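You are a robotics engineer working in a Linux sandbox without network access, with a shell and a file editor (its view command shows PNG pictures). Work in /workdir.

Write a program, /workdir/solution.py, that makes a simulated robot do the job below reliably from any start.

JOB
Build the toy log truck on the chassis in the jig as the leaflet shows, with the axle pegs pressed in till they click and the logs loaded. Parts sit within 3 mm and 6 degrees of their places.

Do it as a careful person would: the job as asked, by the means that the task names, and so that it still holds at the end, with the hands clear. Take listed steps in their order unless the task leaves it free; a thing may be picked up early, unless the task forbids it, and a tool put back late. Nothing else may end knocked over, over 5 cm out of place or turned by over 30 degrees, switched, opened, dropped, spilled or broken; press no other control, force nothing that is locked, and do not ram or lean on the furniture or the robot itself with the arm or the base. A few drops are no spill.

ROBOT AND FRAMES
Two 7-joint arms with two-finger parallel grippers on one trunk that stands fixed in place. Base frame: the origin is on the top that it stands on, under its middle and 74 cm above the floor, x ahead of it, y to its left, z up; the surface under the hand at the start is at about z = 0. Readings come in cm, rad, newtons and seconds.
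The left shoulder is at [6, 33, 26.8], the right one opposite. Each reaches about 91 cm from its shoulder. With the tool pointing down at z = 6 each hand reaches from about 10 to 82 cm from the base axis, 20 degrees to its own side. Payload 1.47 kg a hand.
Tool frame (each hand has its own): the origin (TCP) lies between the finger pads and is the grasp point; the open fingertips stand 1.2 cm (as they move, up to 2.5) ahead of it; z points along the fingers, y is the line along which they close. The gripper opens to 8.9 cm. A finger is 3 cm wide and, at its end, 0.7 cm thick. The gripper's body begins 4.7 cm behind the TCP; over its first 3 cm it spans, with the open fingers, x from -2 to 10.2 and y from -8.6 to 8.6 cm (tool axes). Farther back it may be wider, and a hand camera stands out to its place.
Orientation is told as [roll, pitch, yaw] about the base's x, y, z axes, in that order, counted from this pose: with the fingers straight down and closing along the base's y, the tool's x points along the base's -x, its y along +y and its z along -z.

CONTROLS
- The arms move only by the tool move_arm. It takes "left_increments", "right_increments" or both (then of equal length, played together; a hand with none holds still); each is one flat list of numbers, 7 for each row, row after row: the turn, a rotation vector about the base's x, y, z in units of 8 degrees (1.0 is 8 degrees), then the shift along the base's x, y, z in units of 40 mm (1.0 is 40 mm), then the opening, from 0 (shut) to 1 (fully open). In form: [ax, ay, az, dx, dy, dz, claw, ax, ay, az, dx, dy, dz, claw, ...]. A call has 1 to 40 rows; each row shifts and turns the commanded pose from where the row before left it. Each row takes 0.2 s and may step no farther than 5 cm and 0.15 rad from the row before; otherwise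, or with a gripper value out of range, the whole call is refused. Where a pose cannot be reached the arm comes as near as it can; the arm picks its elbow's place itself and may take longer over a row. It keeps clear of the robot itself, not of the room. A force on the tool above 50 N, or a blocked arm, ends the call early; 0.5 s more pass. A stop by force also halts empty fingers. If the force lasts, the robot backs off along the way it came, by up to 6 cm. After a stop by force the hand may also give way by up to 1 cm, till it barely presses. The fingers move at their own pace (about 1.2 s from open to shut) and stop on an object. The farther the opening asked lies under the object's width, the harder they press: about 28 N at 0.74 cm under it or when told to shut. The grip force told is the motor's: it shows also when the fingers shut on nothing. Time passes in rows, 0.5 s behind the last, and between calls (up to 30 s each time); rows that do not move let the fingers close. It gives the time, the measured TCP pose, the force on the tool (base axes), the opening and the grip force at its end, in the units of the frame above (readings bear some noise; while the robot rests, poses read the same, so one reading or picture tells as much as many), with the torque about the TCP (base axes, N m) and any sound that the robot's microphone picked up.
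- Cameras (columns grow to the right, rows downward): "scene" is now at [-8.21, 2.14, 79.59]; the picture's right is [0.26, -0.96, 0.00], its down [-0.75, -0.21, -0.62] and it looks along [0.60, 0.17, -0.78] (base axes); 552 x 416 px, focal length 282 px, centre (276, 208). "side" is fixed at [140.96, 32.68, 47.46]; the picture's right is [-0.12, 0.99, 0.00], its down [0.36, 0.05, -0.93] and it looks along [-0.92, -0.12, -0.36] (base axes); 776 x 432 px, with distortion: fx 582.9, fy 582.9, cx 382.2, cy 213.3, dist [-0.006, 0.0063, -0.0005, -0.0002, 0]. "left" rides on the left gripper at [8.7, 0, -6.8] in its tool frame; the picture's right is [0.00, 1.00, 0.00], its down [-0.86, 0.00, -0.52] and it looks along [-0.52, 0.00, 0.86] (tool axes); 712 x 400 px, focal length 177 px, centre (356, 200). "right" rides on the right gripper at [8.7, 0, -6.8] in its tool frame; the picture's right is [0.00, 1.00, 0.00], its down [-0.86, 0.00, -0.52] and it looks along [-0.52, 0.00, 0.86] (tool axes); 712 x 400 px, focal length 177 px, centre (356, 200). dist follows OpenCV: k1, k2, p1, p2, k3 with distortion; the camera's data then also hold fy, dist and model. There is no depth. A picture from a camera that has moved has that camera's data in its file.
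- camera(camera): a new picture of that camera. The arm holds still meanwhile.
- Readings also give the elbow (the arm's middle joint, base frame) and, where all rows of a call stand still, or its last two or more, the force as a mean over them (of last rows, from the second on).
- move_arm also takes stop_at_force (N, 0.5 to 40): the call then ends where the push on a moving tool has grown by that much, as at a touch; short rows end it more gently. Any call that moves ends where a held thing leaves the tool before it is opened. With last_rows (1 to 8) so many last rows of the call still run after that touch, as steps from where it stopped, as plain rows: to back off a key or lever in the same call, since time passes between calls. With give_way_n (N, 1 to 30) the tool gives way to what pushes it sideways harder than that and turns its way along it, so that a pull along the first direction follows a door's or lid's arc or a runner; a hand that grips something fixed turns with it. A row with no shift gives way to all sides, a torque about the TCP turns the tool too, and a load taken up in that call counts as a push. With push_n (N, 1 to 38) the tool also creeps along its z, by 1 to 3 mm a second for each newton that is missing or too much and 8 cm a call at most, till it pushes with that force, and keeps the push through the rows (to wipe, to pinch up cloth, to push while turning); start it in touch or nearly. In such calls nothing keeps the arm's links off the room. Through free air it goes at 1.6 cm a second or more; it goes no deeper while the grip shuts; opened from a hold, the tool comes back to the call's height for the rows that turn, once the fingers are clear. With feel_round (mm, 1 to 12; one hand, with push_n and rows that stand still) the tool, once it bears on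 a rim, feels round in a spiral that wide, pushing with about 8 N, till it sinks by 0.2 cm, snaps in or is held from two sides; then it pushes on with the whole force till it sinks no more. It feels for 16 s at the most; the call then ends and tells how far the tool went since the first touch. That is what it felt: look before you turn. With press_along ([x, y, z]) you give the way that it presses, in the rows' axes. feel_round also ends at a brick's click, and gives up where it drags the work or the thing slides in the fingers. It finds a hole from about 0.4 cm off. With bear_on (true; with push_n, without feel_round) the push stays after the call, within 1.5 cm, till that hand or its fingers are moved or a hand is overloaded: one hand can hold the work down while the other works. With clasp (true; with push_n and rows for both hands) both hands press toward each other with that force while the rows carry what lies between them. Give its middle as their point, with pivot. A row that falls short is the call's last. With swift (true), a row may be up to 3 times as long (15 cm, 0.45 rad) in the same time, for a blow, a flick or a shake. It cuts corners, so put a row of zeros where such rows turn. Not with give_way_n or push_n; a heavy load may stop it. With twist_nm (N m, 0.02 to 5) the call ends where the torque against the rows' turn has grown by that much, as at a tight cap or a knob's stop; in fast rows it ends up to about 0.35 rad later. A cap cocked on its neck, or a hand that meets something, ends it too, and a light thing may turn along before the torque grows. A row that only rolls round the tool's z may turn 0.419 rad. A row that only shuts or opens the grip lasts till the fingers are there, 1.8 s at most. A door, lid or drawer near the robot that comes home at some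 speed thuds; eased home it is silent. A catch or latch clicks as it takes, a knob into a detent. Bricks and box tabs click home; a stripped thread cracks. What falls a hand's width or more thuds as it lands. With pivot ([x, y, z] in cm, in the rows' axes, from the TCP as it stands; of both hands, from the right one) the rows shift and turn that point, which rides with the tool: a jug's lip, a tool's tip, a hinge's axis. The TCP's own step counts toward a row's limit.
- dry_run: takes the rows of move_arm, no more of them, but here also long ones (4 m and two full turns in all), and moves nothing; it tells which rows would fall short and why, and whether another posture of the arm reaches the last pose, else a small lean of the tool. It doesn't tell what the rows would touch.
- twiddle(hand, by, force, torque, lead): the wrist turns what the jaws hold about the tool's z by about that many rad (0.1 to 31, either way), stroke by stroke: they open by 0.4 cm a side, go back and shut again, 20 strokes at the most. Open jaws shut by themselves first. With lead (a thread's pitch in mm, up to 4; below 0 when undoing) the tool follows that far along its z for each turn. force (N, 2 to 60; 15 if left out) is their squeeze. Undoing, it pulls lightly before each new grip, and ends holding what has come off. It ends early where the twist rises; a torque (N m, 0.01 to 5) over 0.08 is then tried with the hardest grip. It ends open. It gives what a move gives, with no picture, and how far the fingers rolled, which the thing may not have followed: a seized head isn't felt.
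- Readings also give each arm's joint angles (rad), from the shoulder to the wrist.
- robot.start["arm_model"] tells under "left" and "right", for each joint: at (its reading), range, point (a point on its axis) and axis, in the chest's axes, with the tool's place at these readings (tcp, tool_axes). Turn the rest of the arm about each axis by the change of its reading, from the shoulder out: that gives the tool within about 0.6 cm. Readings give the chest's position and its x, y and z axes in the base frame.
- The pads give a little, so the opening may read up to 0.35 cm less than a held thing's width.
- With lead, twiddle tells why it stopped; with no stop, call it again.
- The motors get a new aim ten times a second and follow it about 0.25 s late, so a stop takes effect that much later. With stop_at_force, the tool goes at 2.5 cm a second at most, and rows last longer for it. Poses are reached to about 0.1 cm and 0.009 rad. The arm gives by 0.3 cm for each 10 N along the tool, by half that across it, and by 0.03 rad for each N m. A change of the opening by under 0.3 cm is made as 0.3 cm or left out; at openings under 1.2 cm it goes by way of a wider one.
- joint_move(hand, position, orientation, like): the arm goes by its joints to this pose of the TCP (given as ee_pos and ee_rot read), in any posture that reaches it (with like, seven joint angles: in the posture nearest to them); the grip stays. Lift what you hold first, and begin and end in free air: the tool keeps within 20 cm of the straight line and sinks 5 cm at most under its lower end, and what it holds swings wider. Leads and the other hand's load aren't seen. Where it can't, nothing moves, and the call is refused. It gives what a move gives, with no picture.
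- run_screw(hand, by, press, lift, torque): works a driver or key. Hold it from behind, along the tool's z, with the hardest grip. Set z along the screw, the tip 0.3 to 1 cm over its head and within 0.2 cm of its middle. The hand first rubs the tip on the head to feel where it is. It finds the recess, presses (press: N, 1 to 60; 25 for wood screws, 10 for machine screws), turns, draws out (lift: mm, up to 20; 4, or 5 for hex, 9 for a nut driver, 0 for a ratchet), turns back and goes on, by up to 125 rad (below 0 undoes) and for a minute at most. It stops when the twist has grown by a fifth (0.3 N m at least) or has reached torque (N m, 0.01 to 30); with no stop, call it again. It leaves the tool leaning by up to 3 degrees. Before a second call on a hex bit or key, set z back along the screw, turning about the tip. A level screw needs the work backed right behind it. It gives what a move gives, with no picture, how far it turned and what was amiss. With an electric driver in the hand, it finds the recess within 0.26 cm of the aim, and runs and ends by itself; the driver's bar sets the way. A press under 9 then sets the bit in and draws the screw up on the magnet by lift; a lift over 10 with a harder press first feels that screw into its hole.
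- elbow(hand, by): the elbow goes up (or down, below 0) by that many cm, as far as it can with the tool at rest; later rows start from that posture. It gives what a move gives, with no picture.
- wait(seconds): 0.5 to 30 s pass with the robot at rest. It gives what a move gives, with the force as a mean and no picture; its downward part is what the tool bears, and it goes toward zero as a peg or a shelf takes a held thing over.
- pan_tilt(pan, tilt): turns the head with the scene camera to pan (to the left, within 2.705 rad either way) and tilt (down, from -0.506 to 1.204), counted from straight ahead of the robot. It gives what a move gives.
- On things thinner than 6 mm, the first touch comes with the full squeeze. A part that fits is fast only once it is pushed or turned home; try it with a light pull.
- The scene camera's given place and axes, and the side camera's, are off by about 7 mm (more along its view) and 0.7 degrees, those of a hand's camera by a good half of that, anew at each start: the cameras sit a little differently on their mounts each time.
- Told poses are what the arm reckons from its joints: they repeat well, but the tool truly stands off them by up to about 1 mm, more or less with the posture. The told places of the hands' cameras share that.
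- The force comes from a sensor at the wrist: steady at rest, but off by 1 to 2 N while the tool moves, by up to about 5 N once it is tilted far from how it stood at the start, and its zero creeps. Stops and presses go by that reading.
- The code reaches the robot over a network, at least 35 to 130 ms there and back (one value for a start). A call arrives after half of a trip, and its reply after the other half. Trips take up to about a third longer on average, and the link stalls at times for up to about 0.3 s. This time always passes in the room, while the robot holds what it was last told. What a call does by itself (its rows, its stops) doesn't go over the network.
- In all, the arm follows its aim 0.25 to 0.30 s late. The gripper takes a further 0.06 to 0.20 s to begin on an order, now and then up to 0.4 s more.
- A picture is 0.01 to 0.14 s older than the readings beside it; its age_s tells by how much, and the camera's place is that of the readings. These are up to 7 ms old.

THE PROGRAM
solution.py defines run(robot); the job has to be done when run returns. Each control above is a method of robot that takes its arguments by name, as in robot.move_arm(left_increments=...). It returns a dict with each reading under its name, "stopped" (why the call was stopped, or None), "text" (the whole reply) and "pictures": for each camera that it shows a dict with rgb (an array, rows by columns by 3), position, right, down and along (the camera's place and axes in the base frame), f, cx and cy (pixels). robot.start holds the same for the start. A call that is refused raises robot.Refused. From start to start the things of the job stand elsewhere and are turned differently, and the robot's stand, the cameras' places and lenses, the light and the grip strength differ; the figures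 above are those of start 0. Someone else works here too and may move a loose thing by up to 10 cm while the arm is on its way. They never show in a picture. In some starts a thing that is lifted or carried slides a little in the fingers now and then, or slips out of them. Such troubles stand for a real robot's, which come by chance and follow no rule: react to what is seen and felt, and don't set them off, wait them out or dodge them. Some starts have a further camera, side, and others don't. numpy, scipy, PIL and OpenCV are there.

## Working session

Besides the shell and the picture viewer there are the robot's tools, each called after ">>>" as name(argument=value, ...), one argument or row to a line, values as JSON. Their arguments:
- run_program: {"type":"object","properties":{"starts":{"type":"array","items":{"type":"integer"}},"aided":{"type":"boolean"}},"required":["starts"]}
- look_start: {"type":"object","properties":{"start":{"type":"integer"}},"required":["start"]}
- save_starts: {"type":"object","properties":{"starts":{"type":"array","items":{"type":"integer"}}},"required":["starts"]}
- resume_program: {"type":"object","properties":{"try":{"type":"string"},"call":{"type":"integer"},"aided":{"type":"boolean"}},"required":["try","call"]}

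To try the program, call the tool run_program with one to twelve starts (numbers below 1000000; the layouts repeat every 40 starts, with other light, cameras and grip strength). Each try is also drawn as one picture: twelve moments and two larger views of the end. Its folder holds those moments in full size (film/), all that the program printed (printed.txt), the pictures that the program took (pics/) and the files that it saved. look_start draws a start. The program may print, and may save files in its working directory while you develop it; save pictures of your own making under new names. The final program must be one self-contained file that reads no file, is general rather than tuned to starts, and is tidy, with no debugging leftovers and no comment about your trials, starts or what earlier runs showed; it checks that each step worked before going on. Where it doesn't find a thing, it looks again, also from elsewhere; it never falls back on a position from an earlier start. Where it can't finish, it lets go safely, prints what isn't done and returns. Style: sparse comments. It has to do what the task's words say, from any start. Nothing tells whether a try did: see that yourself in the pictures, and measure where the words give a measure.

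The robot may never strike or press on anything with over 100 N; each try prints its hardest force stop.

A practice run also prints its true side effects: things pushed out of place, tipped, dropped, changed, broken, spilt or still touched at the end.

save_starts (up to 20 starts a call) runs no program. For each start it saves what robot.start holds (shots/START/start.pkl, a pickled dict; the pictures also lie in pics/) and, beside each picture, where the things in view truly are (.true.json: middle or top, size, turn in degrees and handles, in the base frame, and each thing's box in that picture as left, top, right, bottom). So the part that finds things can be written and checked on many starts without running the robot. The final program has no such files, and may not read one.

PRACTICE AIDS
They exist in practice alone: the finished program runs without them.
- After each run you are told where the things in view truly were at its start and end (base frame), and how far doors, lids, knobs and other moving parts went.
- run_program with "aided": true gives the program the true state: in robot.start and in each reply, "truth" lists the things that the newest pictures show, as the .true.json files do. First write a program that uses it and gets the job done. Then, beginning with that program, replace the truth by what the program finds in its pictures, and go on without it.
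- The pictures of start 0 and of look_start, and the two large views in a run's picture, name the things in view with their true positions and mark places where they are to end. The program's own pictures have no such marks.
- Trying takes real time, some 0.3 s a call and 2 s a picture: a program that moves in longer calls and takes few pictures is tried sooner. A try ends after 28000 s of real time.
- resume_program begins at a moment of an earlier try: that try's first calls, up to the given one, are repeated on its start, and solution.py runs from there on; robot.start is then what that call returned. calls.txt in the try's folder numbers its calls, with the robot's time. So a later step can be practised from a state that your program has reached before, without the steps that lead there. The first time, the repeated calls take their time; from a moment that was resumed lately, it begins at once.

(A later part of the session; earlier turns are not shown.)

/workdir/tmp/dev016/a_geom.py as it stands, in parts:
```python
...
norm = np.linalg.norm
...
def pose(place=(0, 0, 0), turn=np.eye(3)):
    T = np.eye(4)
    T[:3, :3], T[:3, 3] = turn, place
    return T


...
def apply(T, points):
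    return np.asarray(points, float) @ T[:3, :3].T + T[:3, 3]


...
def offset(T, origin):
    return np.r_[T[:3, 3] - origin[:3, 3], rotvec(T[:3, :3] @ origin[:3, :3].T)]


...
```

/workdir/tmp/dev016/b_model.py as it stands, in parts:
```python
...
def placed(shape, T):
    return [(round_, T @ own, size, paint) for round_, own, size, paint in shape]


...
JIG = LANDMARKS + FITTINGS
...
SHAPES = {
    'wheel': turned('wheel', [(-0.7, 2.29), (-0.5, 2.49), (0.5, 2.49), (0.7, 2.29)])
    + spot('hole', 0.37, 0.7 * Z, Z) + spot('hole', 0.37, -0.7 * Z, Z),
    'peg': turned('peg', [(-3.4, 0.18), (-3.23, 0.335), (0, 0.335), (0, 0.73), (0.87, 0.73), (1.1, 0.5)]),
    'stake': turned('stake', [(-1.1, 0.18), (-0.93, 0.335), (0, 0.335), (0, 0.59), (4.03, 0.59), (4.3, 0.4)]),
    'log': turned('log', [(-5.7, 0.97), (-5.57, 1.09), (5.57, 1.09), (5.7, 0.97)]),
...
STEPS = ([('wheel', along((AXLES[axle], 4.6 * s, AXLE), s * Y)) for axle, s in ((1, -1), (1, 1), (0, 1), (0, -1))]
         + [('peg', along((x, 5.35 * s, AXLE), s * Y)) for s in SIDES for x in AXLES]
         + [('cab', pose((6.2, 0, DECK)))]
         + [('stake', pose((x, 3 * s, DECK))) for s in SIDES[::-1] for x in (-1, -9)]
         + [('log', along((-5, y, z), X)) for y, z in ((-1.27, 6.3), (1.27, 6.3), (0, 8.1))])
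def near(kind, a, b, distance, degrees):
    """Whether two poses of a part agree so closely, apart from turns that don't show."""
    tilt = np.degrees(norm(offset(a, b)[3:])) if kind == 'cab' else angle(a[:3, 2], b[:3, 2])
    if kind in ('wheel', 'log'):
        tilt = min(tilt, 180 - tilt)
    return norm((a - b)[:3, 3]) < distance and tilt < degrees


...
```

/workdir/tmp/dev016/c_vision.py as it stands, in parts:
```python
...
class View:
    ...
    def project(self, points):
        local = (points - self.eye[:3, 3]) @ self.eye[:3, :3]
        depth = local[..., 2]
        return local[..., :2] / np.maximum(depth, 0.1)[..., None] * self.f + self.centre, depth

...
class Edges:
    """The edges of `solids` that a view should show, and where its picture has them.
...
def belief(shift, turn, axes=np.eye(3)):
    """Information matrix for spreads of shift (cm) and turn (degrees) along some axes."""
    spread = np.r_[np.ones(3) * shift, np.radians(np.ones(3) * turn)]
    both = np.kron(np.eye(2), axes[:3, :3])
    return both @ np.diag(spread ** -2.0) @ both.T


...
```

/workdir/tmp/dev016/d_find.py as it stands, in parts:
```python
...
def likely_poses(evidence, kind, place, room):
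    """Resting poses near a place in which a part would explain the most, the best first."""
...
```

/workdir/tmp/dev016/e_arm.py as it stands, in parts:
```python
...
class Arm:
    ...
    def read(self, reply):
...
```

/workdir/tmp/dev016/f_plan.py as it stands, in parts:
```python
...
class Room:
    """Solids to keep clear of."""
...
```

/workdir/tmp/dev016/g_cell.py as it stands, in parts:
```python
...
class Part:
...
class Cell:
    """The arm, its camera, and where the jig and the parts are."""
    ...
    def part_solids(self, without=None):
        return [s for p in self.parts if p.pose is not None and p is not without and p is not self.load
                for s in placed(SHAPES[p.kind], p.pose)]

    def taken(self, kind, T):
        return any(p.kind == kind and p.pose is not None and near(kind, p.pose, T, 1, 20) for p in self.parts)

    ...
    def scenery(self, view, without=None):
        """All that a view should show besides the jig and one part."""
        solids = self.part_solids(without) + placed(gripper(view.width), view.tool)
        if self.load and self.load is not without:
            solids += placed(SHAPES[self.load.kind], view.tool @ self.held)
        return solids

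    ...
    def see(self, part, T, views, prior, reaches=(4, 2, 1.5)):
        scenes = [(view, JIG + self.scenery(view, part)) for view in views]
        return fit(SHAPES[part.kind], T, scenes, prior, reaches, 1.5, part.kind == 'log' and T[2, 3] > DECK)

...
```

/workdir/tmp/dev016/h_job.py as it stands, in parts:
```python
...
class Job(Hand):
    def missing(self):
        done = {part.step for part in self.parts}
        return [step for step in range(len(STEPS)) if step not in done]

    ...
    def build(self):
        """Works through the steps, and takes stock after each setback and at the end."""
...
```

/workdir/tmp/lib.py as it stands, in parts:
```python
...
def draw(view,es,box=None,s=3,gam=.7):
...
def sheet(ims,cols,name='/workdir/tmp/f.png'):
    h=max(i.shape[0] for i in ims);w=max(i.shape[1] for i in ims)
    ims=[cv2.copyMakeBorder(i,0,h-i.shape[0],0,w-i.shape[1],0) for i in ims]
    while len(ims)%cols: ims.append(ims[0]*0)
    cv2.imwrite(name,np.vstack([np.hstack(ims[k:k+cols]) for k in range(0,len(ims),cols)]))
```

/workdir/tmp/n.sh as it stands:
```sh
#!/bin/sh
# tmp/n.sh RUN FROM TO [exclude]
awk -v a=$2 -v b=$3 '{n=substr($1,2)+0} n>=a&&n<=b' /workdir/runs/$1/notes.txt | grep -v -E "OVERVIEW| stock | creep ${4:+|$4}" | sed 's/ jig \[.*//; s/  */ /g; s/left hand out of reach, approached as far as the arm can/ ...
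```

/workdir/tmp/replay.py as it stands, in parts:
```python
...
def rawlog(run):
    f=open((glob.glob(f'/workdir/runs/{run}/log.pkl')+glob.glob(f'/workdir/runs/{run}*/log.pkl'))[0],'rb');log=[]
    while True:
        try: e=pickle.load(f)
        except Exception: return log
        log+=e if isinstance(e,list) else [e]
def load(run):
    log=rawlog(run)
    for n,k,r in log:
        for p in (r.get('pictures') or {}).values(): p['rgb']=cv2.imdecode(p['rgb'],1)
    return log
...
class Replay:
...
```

View /workdir/runs/016_start198/film.png

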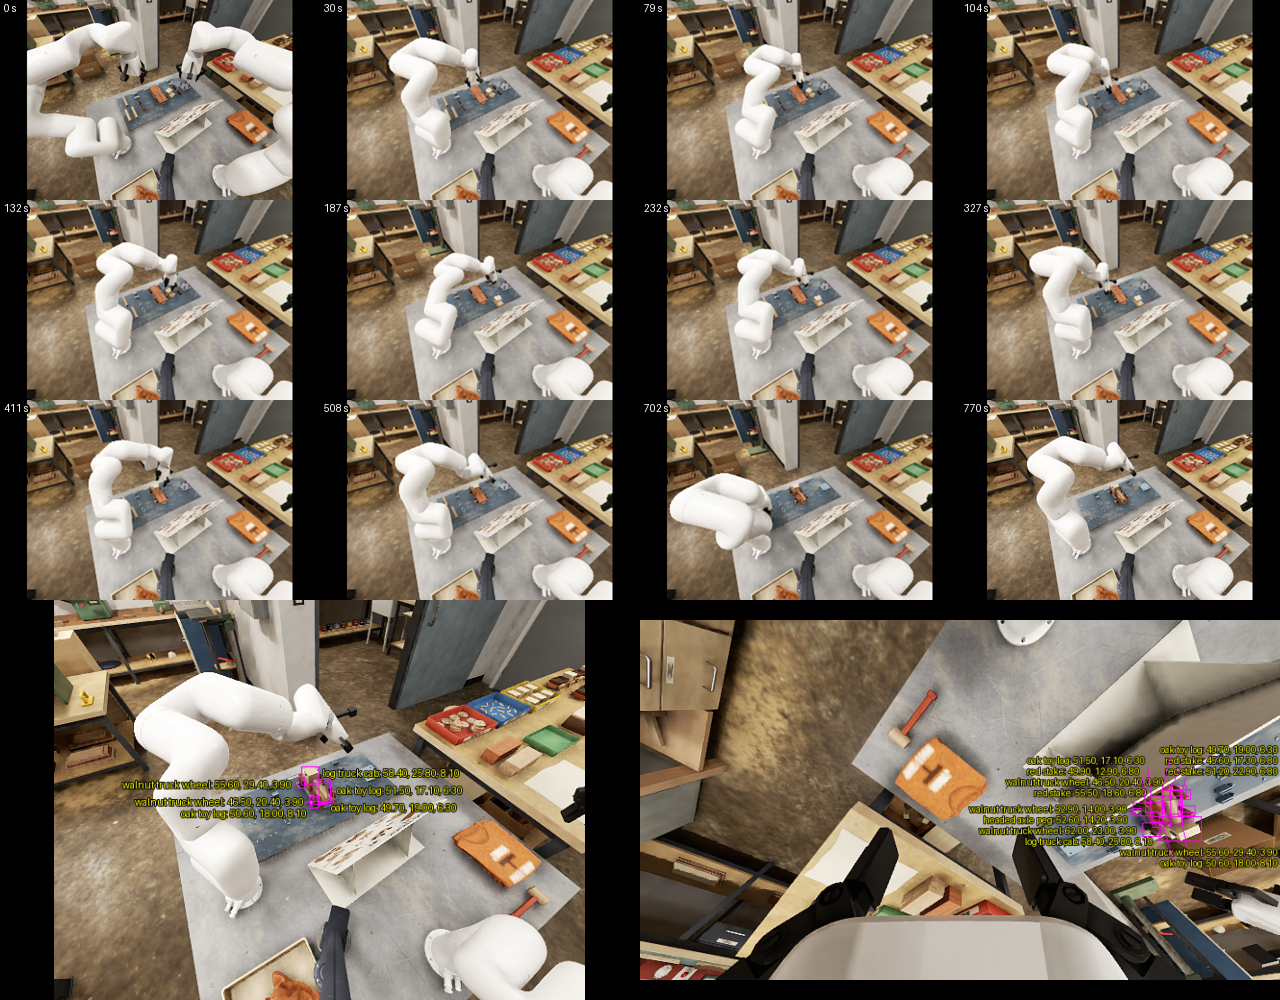

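```bash
cd /workdir && export OMP_NUM_THREADS=1 OPENBLAS_NUM_THREADS=1; grep -h " found .*cab" runs/01[0-6]_*/notes.txt | sed 's/ jig.*//' | awk '{print $NF}' | sort -n | tr '\n' ' '; echo; grep -h "JIG" runs/016_*/notes.txt | cut -c1-150; grep -E "insert|TAKE|held" runs/016_start192/notes.txt | sed 's/ jig.*//; s/  */ /g' | awk '/TAKE cab/{c++} c==2' | head -24 | cut -c1-140; tmp/n.sh 016_start195 10 30
```

```text
0.00 0.62 0.62 0.63 0.64 0.65 0.66 0.73 0.74 0.75 0.77 0.79 0.79 0.80 0.80 0.81 0.81 0.81 0.81 0.82 0.82 0.83 0.84 0.85 0.85 0.85 0.85 0.86 0.86 0.86 0.87 0.87 0.87 0.87 0.87 0.88 0.88 0.88 0.88 0.89 0.89 0.89 0.89 0.90 0.90 0.90 0.90 0.90 0.91 0.92 0.92 0.93 0.93 0.93 0.94 0.94 0.94 0.95 0.95 0.95 
[20 36s] JIG [54.06, 21.6, 0.02] [ 0.15  0.05 44.89] cam [ 9.03  0.12 -7.37] [0.88 0.91 0.94 0.85 0.85]
[19 32s] JIG [47.0, 7.41, -0.01] [ 0.08  0.04 44.92] cam [ 8.36 -0.06 -6.49] [0.9  0.88 0.96 0.86 0.83]
[19 33s] JIG [47.0, 7.4, -0.04] [ 0.08  0.04 44.95] cam [ 8.49 -0.58 -6.77] [0.87 0.83 0.92 0.77 0.86]
[20 35s] JIG [54.08, 28.63, 0.03] [ 0.04  0.06 45.03] cam [ 8.92  0.03 -7.43] [0.88 0.87 0.96 0.81 0.76]
[20 38s] JIG [54.08, 28.69, -0.02] [ 0.07  0.01 44.94] cam [ 8.99 -0.17 -6.91] [0.92 0.91 0.96 0.81 0.91]
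[20 36s] JIG [54.1, 21.61, 0.01] [ 0.03 -0.06 44.96] cam [ 8.66 -0.25 -7.04] [0.88 0.88 0.88 0.78 0.86]
[20 36s] JIG [54.12, 21.53, -0.01] [ 0.01 -0.   44.95] cam [ 8.77  0.28 -6.93] [0.74 0.82 0.86 0.7  0.83]
[19 34s] JIG [54.16, 28.62, 0.04] [ 0.   -0.09 44.95] cam [ 8.82  0.   -5.94] [0.92 0.92 0.95 0.81 0.91]
[19 32s] JIG [53.99, 28.68, 0.04] [ 0.09  0.15 45.08] cam [ 8.66 -0.2  -6.57] [0.91 0.87 0.96 0.79 0.86]
[20 34s] JIG [54.08, 21.58, 0.07] [ 0.03  0.01 44.99] cam [ 8.98  0.25 -7.78] [0.91 0.9  0.94 0.84 0.89]
[19 35s] JIG [54.01, 28.57, 0.02] [ 0.06  0.15 44.95] cam [ 8.87 -0.5  -6.7 ] [0.92 0.91 0.92 0.87 0.9 ]
[312 399s] TAKE cab [-15.61 -11.35 1.54] px 0.00 depth 1.15 head 0 lean -15 roll -0 st 0.76 bend 0.94 tw -62 cost 1.7 w 5.0 room 1.6
[321 418s] held cab [-0.07 -0.03 -0.03] [0.1 1.1 0.1] 0.69
[328 425s] insert cab [ 0.02 -0.04 1.25] [-0.4 0.3 -0.4] 1.25 F [0.1 1.6 6.7] w 4.99
[330 426s] held cab [-0.05 0.01 -0. ] [0. 0.8 0.1] 0.66
[334 430s] insert cab [ 0.04 -0.14 1.32] [ 0.2 -0.4 0.2] 1.31 F [0.3 1.2 6.8] w 4.99
[336 432s] held cab [-0.04 0.01 -0.01] [0.1 0.7 0. ] 0.70
[344 439s] insert cab [0.06 0.06 1.34] [0.2 0.1 0.2] 1.34 F [0.1 1.8 8. ] w 4.99
[346 441s] held cab [-0.02 -0.01 -0. ] [-0.3 0.4 0. ] 0.68
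[351 446s] insert cab [ 0.06 -0.08 1.3 ] [-0.2 -0.3 -0.1] 1.29 F [0.1 0.6 6.4] w 4.99
[353 447s] held cab [-0.01 -0. -0. ] [-0.2 0.2 -0.1] 0.68
[358 452s] insert cab [-0.04 0.03 1.29] [-0.2 -0. -0.1] 1.29 F [0.2 1.8 6.5] w 4.99
[360 454s] held cab [-0.01 -0.01 0. ] [-0.2 0. -0.1] 0.67
[365 459s] insert cab [0.16 0. 1.34] [-0. -0.2 0.3] 1.34 F [0.3 1.6 6.7] w 4.99
[367 460s] held cab [ 0. -0.01 0. ] [-0.1 -0.1 -0.1] 0.65
[378 471s] insert cab [-0.16 -0.09 0.05] [-0.5 0.3 0.1] 0.06 F [0.3 0.9 6.4] w 4.99
[382 474s] TAKE stake [ 0. -25.5 2.7] px 0.00 depth 1.15 head -75 lean 15 roll 0 st 0.90 bend 0.72 tw 8 cost 0.6 w 1.18 room 1.6
[391 490s] held stake [ 0. 0.05 -0.01] [ 0.5 0.4 -0. ] 0.97
[398 497s] insert stake [ 0.03 -0.14 1.01] [-0.7 0.4 -0. ] 1.01 F [-0.6 0.9 8.2] w 1.17
[400 498s] held stake [-0.04 0.03 -0. ] [0.5 0.7 0. ] 0.89
[406 504s] insert stake [ 0. -0.2 1.04] [-0.1 -0.4 0. ] 1.03 F [-0.5 0.6 8.4] w 1.17
[408 505s] held stake [-0.02 0.03 -0.02] [0.5 0.6 0. ] 0.88
[417 513s] insert stake [ 0.02 0.06 -0.08] [-0.4 -0. 0. ] -0.09 F [0.1 0.1 7. ] w 1.17
[421 516s] TAKE stake [ -5.5 -25.5 2.7] px 0.00 depth 1.15 head -75 lean 15 roll 0 st 0.87 bend 0.66 tw 2 cost 0.6 w 1.18 room 1.6
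[429 530s] held stake [-0. 0.03 -0.02] [ 0.3 0.3 -0. ] 0.91
[19] misfit 0.43
[19] misfit 0.45
[19] JIG [53.99, 28.68, 0.04] [ 0.09 0.15 45.08] cam [ 8.66 -0.2 -6.57] [0.91 0.87 0.96 0.79 0.86]
[26] found cab [ 7.08 -33.18 1.43] [ 0.1 -0. -82.6] 0.62
[26] TAKE wheel [ 0. -18. 3.9] px -1.20 depth 0.75 head -90 lean 0 roll -0 st 0.87 bend 0.95 tw 29 cost 2.6 w 4.98 room 1.6
[29] pick wheel [-0.05 0.05 -0.02] [-0. -0. 0.1] 0.99
```

```bash
cd /workdir && cat tmp/replay.py; cat tmp/lib.py | head -40; grep -H " found .*cab" runs/01[0-6]_*/notes.txt | sed 's/ jig.*//' | awk '$NF<0.7' | cut -c1-150
```

```text
exec(open('/workdir/tmp/lib.py').read())
def rawlog(run):
    f=open((glob.glob(f'/workdir/runs/{run}/log.pkl')+glob.glob(f'/workdir/runs/{run}*/log.pkl'))[0],'rb');log=[]
    while True:
        try: e=pickle.load(f)
        except Exception: return log
        log+=e if isinstance(e,list) else [e]
def load(run):
    log=rawlog(run)
    for n,k,r in log:
        for p in (r.get('pictures') or {}).values(): p['rgb']=cv2.imdecode(p['rgb'],1)
    return log
class End(Exception): pass
class Replay:
    class Refused(Exception): pass
    def __init__(s,log): s.log=log;s.start=log[0][2];s.i=0
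    def __getattr__(s,name):
        def call(**k):
            s.i+=1
            if s.i>=len(s.log) or s.log[s.i][0]!=name: raise End(f'{s.i} {name}')
            if 'refused' in s.log[s.i][2]: raise s.Refused(s.log[s.i][2]['refused'])
            return s.log[s.i][2]
        return call
def survey_views(log,hand='left'):
    "calibrated cell and a view for each picture of that hand, by call number"
    c=Cell(Replay(log));c.jig=rough_jig([View(log[0][2]['pictures'][n]) for n in('scene','left','right')])[1]
    vs={};w=8.87;c.arm.camera=NOM
    for i,(n,k,r) in enumerate(log):
        w=r.get(hand+'_width',w)
        if n=='camera' and hand in r['pictures']: v=View(r['pictures'][hand]);v.width=w;vs[i]=v
    first=list(vs.values())[:5]
    c.jig=c.jig@c.fit_jig(c.locate_view(first[0],c.jig),belief(2,3),(14,8,4,2))[0]
    c.calibrate(first)
    for v in vs.values():
        e,v.support=c.fit_jig(c.locate_view(v,c.jig),belief(.04,.07),(2,1.5));c.locate_view(v,c.jig@e)
    return c,vs
def crop(v,p,r=3.0,s=None,marks=()):
    px,d=v.project(np.array(p,float));h=int(r*v.f[0]/d);s=s or 200/h
    M=np.array([[s,0,200-s*px[0]],[0,s,200-s*px[1]]])
    im=cv2.warpAffine(v.rgb[...,::-1],M,(400,400),flags=cv2.INTER_CUBIC).clip(0,255);im=(255*(im/255)**.7).astype('u1')
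    for m in marks:
        for q in v.project(np.array(m,float))[0]: cv2.circle(im,tuple(((M@[*q,1])*16).astype(int)),12,(0,255,0),-1,cv2.LINE_AA,4)
    return im
import sys,glob,pickle,time
for f in sorted(glob.glob('/workdir/dev/[a-h]_*.py')): exec(compile(open(f).read(),f,'exec'))
np.set_printoptions(precision=3,suppress=True,linewidth=170)
NOM=pose((8.64,0,-6.86),np.array([[0,-.8557,-.5174],[1,0,0],[0,-.5174,.8557]]));NOM[:3,:3]=Rotation.from_matrix(NOM[:3,:3]).as_matrix()
def draw(view,es,box=None,s=3,gam=.7):
    x0,y0,x1,y1=box or (0,0,*view.size)
    im=cv2.resize(view.rgb[y0:y1,x0:x1,::-1].astype('u1'),None,fx=s,fy=s,interpolation=cv2.INTER_CUBIC)
    im=(255*(im/255.)**gam).astype('u1')
    for e in es:
        for p,n,d,w in zip(e.pixels,e.across,e.shift,e.weight):
            a=(p-[x0,y0]+.5)*s-.5;b=a+n*d*s
            if w>.1: cv2.line(im,tuple((a*16).astype(int)),tuple((b*16).astype(int)),(0,255,255),1,cv2.LINE_AA,4)
            cv2.circle(im,tuple((a*16).astype(int)),14,(0,255,0) if w>.1 else (0,0,255),-1,cv2.LINE_AA,4)
    return im
def sheet(ims,cols,name='/workdir/tmp/f.png'):
    h=max(i.shape[0] for i in ims);w=max(i.shape[1] for i in ims)
    ims=[cv2.copyMakeBorder(i,0,h-i.shape[0],0,w-i.shape[1],0) for i in ims]
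    while len(ims)%cols: ims.append(ims[0]*0)
    cv2.imwrite(name,np.vstack([np.hstack(ims[k:k+cols]) for k in range(0,len(ims),cols)]))
runs/011_start20/notes.txt:[28 77s] found <-0.04 -0.02 0.01 t17 y-192> cab [ 17.4  -32.34   0.78] [13.8 10.9 78.3] 0.62
runs/011_start20/notes.txt:[35 91s] found <-0.06 -0.00 -0.01 t17 y-192> cab [ 17.41 -32.36   0.81] [13.7 10.9 78.2] 0.64
runs/011_start30/notes.txt:[27 70s] found <0.01 -0.06 -0.12 t11 y82> cab [ 17.36 -31.34   0.89] [-0.9 11.2 -7.7] 0.65
runs/011_start34/notes.txt:[28 73s] found <-0.02 0.01 -0.12 t21 y3> cab [ 16.   -30.56   0.94] [-17.2  15.9 -86. ] 0.66
runs/014_start12/notes.txt:[750 1193s] found <-30.49 -25.66 1.23 t90 y111> cab [25.44 -1.86  4.45] [ 67.2  75.1 -18. ] 0.00
runs/015_start20/notes.txt:[27 70s] found <-0.01 -0.03 0.08 t17 y-192> cab [ 17.41 -32.35   0.69] [14.  10.9 78.3] 0.63
runs/016_start195/notes.txt:[26 66s] found cab [  7.08 -33.18   1.43] [  0.1  -0.  -82.6] 0.62
```

```bash
cd /workdir && export OMP_NUM_THREADS=1 OPENBLAS_NUM_THREADS=1; cat > tmp/cabs.py <<'E'
exec(open('/workdir/tmp/replay.py').read())
def part_log(run,n):
    f=open(f'/workdir/runs/{run}/log.pkl','rb');log=[]
    while len(log)<n: log.append(pickle.load(f))
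    for _,k,r in log:
        for p in (r.get('pictures') or {}).values(): p['rgb']=cv2.imdecode(p['rgb'],1)
    return log
ims=[]
class J(Job):
    def recognise(s,part,place,views,evidence):
        if len(views)>3: return super().recognise(part,place,views,evidence)
        room=Room(JIG+s.part_solids(part));out=[]
        for T in likely_poses(evidence,'cab',place,room)[:40]:
            T,sup=s.see(part,T,views,belief(1,15),(10,8,5,3,1.5));out.append((sup,T))
        out.sort(key=lambda o:-o[0]);B=out[0][1]
        print(run,'best %.2f'%out[0][0],'n',sum(near('cab',T,B,.5,6) for _,T in out),'others',[('%.2f'%q,int(np.degrees(norm(offset(T,B)[3:])))) for q,T in out if not near('cab',T,B,.5,6)][:3])
        for v in views:
            e=Edges(v,placed(SHAPES['cab'],B),JIG+s.scenery(v,part),1.5,1.5);c=np.clip(v.project(apply(B,(0,0,2.9)))[0].astype(int),55,v.size-55)
            ims.append(draw(v,[e],(*(c-55),*(c+55)),3))
        raise End
for run in sys.argv[1:]:
    try: J(Replay(part_log(run,40))).build()
    except End as e: print(e,end='')
sheet(ims,6)
E
timeout 550 python3 tmp/cabs.py 016_start195 015_start20 016_start190 016_start192 016_start194 016_start185
```

```text
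016_start195 best 0.62 n 4 others [('0.33', 179), ('0.33', 90), ('0.33', 90)]
015_start20 best 0.63 n 2 others [('0.41', 179), ('0.37', 179), ('0.23', 125)]
016_start190 best 0.74 n 2 others [('0.23', 83), ('0.22', 175), ('0.22', 168)]
016_start192 best 0.79 n 2 others [('0.42', 179), ('0.42', 179), ('0.38', 179)]
016_start194 best 0.80 n 1 others [('0.46', 179), ('0.33', 82), ('0.33', 82)]
016_start185 best 0.82 n 2 others [('0.34', 179), ('0.29', 90), ('0.29', 90)]
```

View /workdir/tmp/f.png

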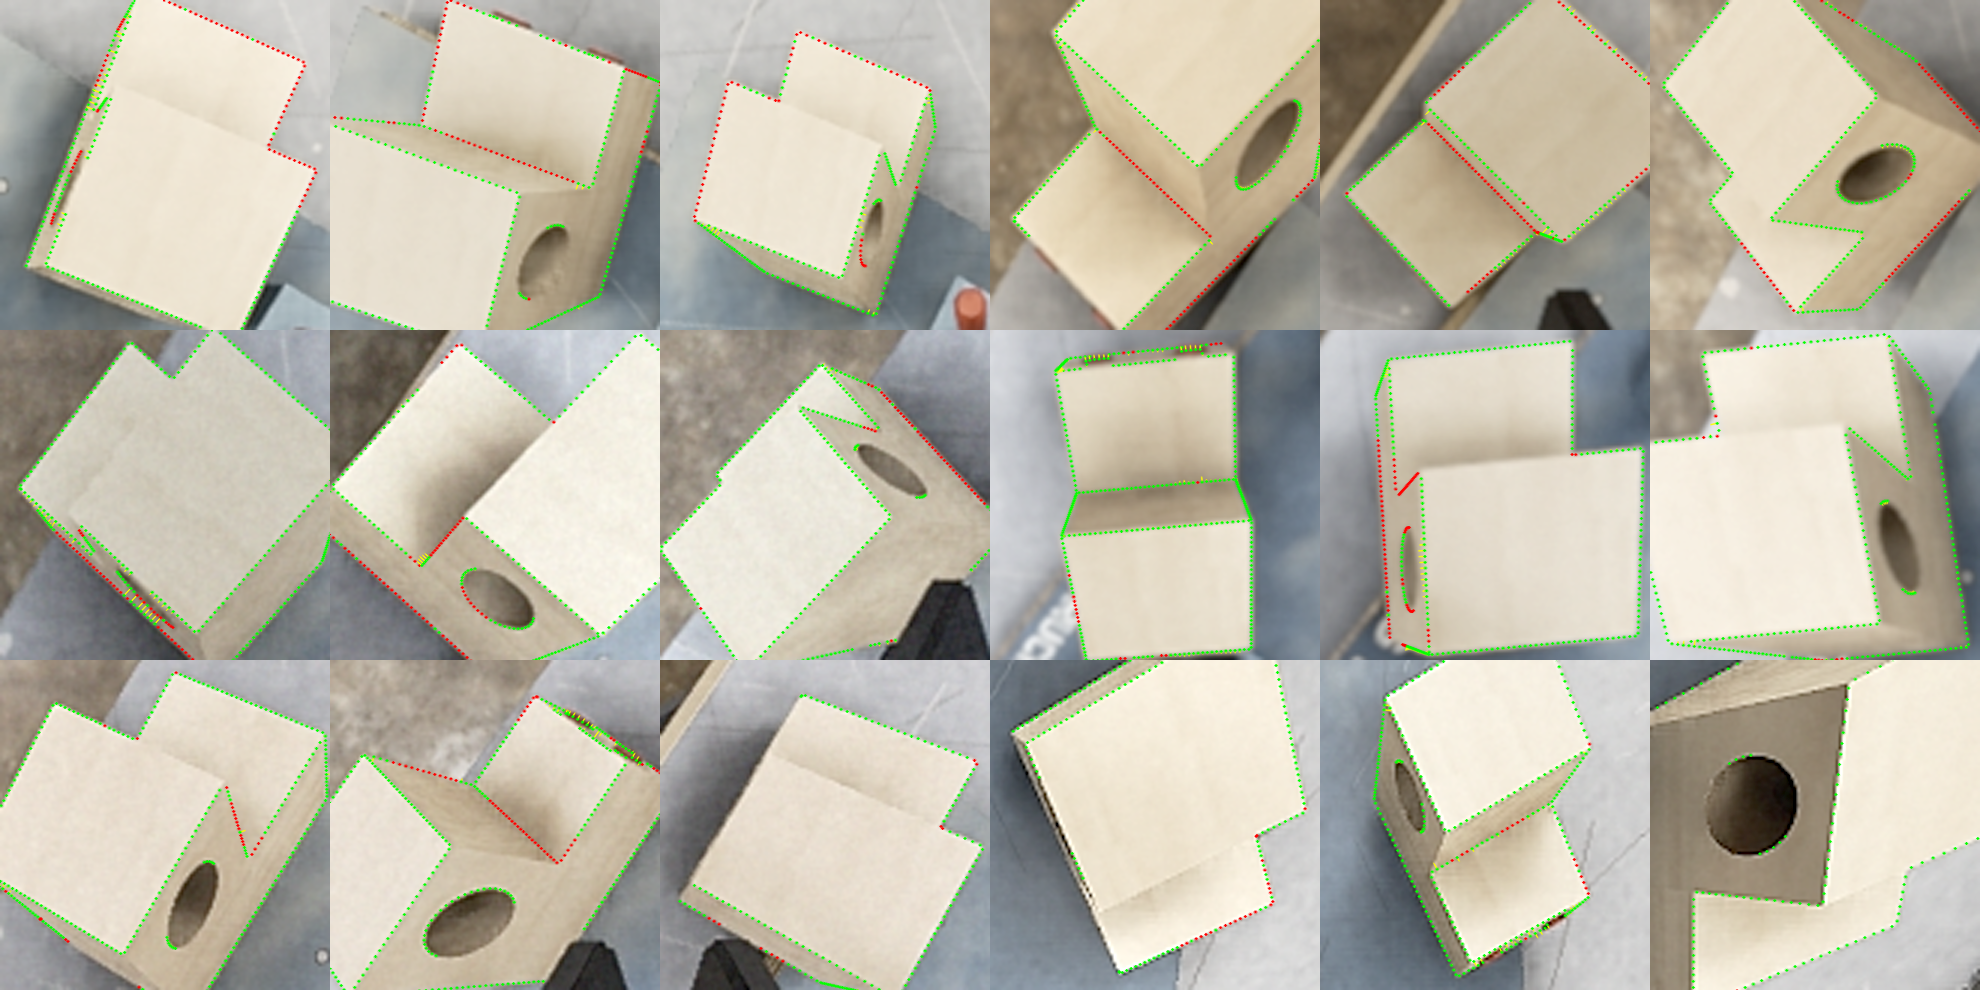

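```bash
cd /workdir && python3 - <<'E'
import glob,re,collections
d=collections.defaultdict(list)
for f in glob.glob('/workdir/runs/01[0156]_*/notes.txt'):
    for l in open(f):
        m=re.match(r'\[\d+ \d+s\] (pick|stock|done|aside|held) (?:<.*?> )?(\w+) \[.*?\] \[.*?\] ([-0-9.]+)',l)
        if m: d[m[1],m[2]].append(float(m[3]))
for k in sorted(d): v=sorted(d[k]);print(k,len(v),v[:9],v[len(v)//2])
E
```

```text
('aside', 'cab') 25 [0.01, 0.72, 0.74, 0.8, 0.83, 0.85, 0.85, 0.85, 0.85] 0.89
('aside', 'peg') 1 [0.92] 0.92
('aside', 'stake') 2 [0.9, 0.93] 0.93
('aside', 'wheel') 4 [0.92, 0.97, 0.99, 0.99] 0.99
('done', 'cab') 36 [0.61, 0.69, 0.69, 0.7, 0.7, 0.71, 0.73, 0.73, 0.75] 0.81
('done', 'log') 75 [0.38, 0.43, 0.46, 0.46, 0.46, 0.47, 0.48, 0.49, 0.5] 0.62
('done', 'peg') 18 [0.95, 0.99, 0.99, 0.99, 1.0, 1.0, 1.0, 1.0, 1.0] 1.0
('done', 'stake') 102 [0.52, 0.65, 0.67, 0.68, 0.68, 0.68, 0.71, 0.71, 0.71] 0.76
('done', 'wheel') 112 [0.67, 0.72, 0.72, 0.73, 0.74, 0.74, 0.75, 0.75, 0.75] 0.95
('held', 'cab') 53 [0.38, 0.46, 0.58, 0.64, 0.65, 0.65, 0.66, 0.67, 0.68] 0.82
('held', 'log') 75 [0.07, 0.2, 0.25, 0.25, 0.32, 0.35, 0.39, 0.4, 0.4] 0.61
('held', 'peg') 118 [0.82, 0.85, 0.87, 0.87, 0.87, 0.88, 0.88, 0.88, 0.88] 0.96
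('held', 'stake') 104 [0.77, 0.79, 0.8, 0.8, 0.8, 0.81, 0.82, 0.83, 0.83] 0.96
('held', 'wheel') 152 [0.23, 0.38, 0.4, 0.44, 0.5, 0.5, 0.54, 0.55, 0.56] 0.93
('pick', 'cab') 68 [0.14, 0.59, 0.63, 0.64, 0.65, 0.69, 0.71, 0.72, 0.75] 0.87
('pick', 'log') 83 [0.62, 0.94, 0.95, 0.96, 0.96, 0.96, 0.96, 0.97, 0.98] 0.99
('pick', 'peg') 119 [0.83, 0.9, 0.91, 0.91, 0.91, 0.91, 0.92, 0.92, 0.92] 0.96
('pick', 'stake') 113 [0.56, 0.58, 0.67, 0.71, 0.72, 0.72, 0.72, 0.73, 0.73] 0.76
('pick', 'wheel') 127 [0.86, 0.89, 0.9, 0.92, 0.94, 0.94, 0.95, 0.96, 0.98] 0.99
('stock', 'cab') 94 [0.67, 0.67, 0.72, 0.72, 0.74, 0.75, 0.76, 0.79, 0.79] 0.85
('stock', 'log') 412 [0.34, 0.38, 0.4, 0.4, 0.46, 0.49, 0.5, 0.5, 0.51] 0.87
('stock', 'peg') 275 [0.7, 0.74, 0.74, 0.74, 0.75, 0.75, 0.76, 0.76, 0.76] 0.85
('stock', 'stake') 552 [0.38, 0.43, 0.56, 0.58, 0.58, 0.59, 0.61, 0.62, 0.63] 0.82
('stock', 'wheel') 545 [0.36, 0.57, 0.59, 0.61, 0.62, 0.63, 0.64, 0.65, 0.66] 0.89
```

```bash
cd /workdir && for f in runs/01[0456]_*/notes.txt; do grep -E "(done|stock)( <.*>)? log" $f | sed 's/ jig.*//; s/<.*> //; s/  */ /g' | awk -v r=$(basename $(dirname $f)) '{ if (p) {print "    then",$0}; p=0; if ($NF<0.455) {print r,$0; p=1} }'; done | cut -c1-120
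```

```text
010_start128 [379 487s] done log [-0.03 -0. 0.05] [-0. 0.2 0.1] 0.38
    then [395 519s] stock log [-0. 0.12 0.12] [-0. 0. 0.] 0.66
014_start37 [511 770s] stock log [ 0.08 -0.05 0.03] [0. 0.1 0.1] 0.44
    then [519 782s] stock log [ 0.08 0.12 -0.06] [ 0. 1. -0.4] 0.48
014_start9 [668 1001s] done log [-0.03 -0.02 0.04] [ 0. 0. -0.1] 0.44
    then [676 1010s] stock log [ 0.01 -0.06 0.04] [ 0. 0.1 -0.2] 0.53
015_start14 [592 883s] stock log [0.04 0.02 0. ] [0. 0.1 0.4] 0.34
    then [600 894s] stock log [0.03 0. 0.04] [ 0. -0.7 0.3] 0.54
015_start14 [636 964s] stock log [0.08 0.03 0.01] [0. 0.1 0.2] 0.40
    then [644 974s] stock log [ 0.01 -0. 0.03] [ 0. -0.7 0.4] 0.53
015_start14 [688 1053s] stock log [ 0.03 0.02 -0. ] [0. 0.1 0.2] 0.40
    then [695 1062s] stock log [ 0. -0.01 0.04] [ 0. -0.9 0.3] 0.69
016_start187 [453 644s] stock log [-0.09 0.2 0. ] [-0. 0.1 -0.1] 0.38
    then [462 656s] stock log [-0.01 0.13 0.11] [-0. 0. -0.1] 0.52
016_start192 [490 611s] done log [-0.11 -0.08 0.06] [ 0. 0.1 -0. ] 0.43
    then [499 622s] stock log [-0.06 -0.09 0.02] [-0. -0.1 0.1] 0.77
```

```bash
cd /workdir && export OMP_NUM_THREADS=1 OPENBLAS_NUM_THREADS=1; cat > tmp/absent.py <<'E'
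exec(open('/workdir/tmp/replay.py').read())
import io
class Lazy(Replay):
    def __getattr__(s,name):
        call=Replay.__getattr__(s,name)
        def c(**k):
            r=dict(call(**k))
            if r.get('pictures'): r['pictures']={n:{**p,'rgb':cv2.imdecode(p['rgb'],1)} for n,p in r['pictures'].items()}
            return r
        return c
def robot(run):
    log=rawlog(run)
    for p in log[0][2]['pictures'].values(): p['rgb']=cv2.imdecode(p['rgb'],1)
    return Lazy(log)
cache=[]
class J(Job):
    def bear_out(s,part,views):
        if len(s.missing())<=5 and part.kind in('log','stake') and (part.kind=='log' or len(views)==1):
            cache.append((part.kind,part.pose,[(p.kind,p.pose,p is part) for p in s.parts],views,s.missing()))
        return super().bear_out(part,views)
if __name__=='__main__':
  for run in sys.argv[1:]:
    cache.clear()
    try:
        with contextlib.redirect_stdout(io.StringIO()): J(robot(run)).build()
    except End as e: print('END',e)
    for c in cache:
        for v in c[3]: v.rgb=v.rgb.astype('u1')
    pickle.dump(cache,open(f'/workdir/tmp/abs_{run}.pkl','wb'));print(run,len(cache))
E
(timeout 560 python3 tmp/absent.py 016_start187 016_start198 016_start177 016_start195 &  timeout 560 python3 tmp/absent.py 016_start192 016_start190 016_start185 016_start191; wait)
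```

```text
016_start192 9
016_start190 8
016_start185 8
016_start191 8
016_start187 9
016_start198 10
016_start177 8
016_start195 8
```

```bash
cd /workdir && export OMP_NUM_THREADS=1 OPENBLAS_NUM_THREADS=1; cat > tmp/absent2.py <<'E'
exec(open('/workdir/tmp/replay.py').read())
c=Cell.__new__(Cell);c.load=None;res=collections.defaultdict(list);ims=[]
for f in sorted(glob.glob('/workdir/tmp/abs_*.pkl')):
    for kind,T,parts,views,missing in pickle.load(open(f,'rb')):
        for v in views: v.rgb=v.rgb.astype('f4')
        c.parts=[Part(k,P) for k,P,_ in parts];me=[p for p,q in zip(c.parts,parts) if q[2]][0]
        def test(p,T):
            seen,sup=c.see(p,T,views,belief(.15,1),(3,2,1.5));return round(float(sup),2),bool(near('log',seen,T,.5,6))
        if kind=='log' and T[2,3]>5:
            r=test(me,T);res['there',len(views)].append(r[0])
            if r[0]<.47:
                v=views[0];e=Edges(v,placed(SHAPES['log'],T),JIG+c.scenery(v,me),1.5,1.5,True);m=np.clip(v.project(T[:3,3])[0].astype(int),90,v.size-90);ims.append(draw(v,[e],(*(m-90),*(m+90)),2))
        spare=[p for p in c.parts if p.kind=='log' and p.pose[2,3]<5]
        for step in (13,14,15):
            G=STEPS[step][1]
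            if spare and not c.taken('log',G) and (step<15 or len(spare)==1):
                r=test(spare[0],G);res['absent',step,len(views)].append(r[0] if r[1] else -r[0])
for k in sorted(res,key=str): print(k,sorted(res[k]))
sheet(ims,4)
E
timeout 560 python3 tmp/absent2.py
```

```text
Traceback (most recent call last):
  File "/workdir/tmp/absent2.py", line 13, in <module>
    spare=[p for p in c.parts if p.kind=='log' and p.pose[2,3]<5]
                                                   ~~~~~~^^^^^
TypeError: 'NoneType' object is not subscriptable
```

View /workdir/tmp/f.png

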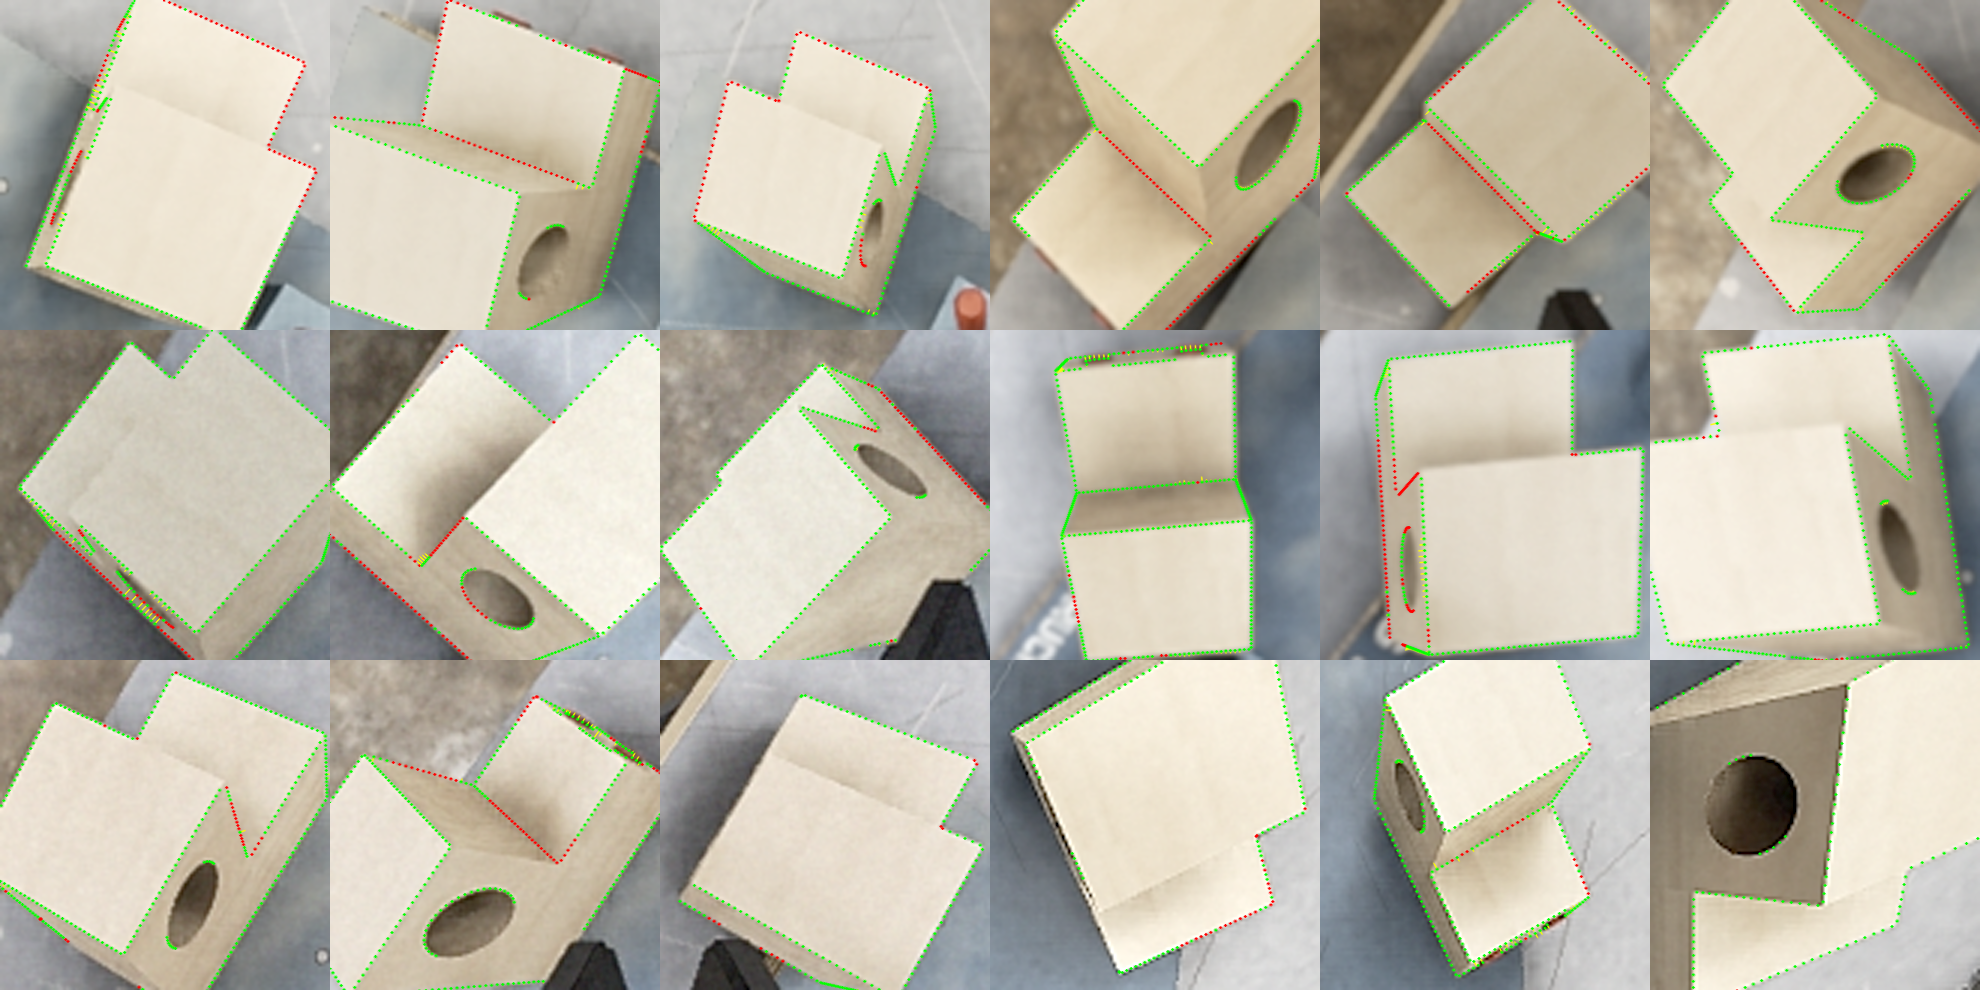

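```bash
cd /workdir && export OMP_NUM_THREADS=1 OPENBLAS_NUM_THREADS=1; sed -i "s/if p.kind=='log' and p.pose\[2,3\]<5/if p.kind=='log' and p.pose is not None and p.pose[2,3]<5/" tmp/absent2.py; timeout 560 python3 tmp/absent2.py
```

```text
('absent', 13, 1) [0.0, 0.02, 0.03, 0.03, 0.05, 0.1, 0.1, 0.12, 0.15, 0.16, 0.21, 0.26, 0.31, 0.43, 0.46, 0.57]
('absent', 13, 5) [0.18, 0.18]
('absent', 14, 1) [0.0, 0.0, 0.0, 0.01, 0.01, 0.01, 0.01, 0.01, 0.01, 0.01, 0.01, 0.01, 0.02, 0.02, 0.02, 0.02, 0.03, 0.05, 0.05, 0.05, 0.06, 0.09, 0.1, 0.17]
('absent', 14, 3) [0.07]
('absent', 14, 5) [0.11, 0.11]
('absent', 15, 1) [0.0, 0.0, 0.0, 0.0, 0.0, 0.0, 0.08, 0.14]
('there', 1) [0.43, 0.46, 0.46, 0.48, 0.49, 0.5, 0.56, 0.57, 0.58, 0.58, 0.58, 0.61, 0.61, 0.62, 0.63, 0.65, 0.88, 0.92, 0.92, 0.93, 0.93, 0.93, 0.97, 0.97]
('there', 3) [0.52, 0.77]
('there', 5) [0.38, 0.49, 0.51, 0.59, 0.63, 0.64, 0.64, 0.64, 0.65, 0.65, 0.67, 0.7, 0.75, 0.76, 0.76, 0.77, 0.78, 0.79, 0.82, 0.85, 0.87, 0.87, 0.9, 0.93]
```

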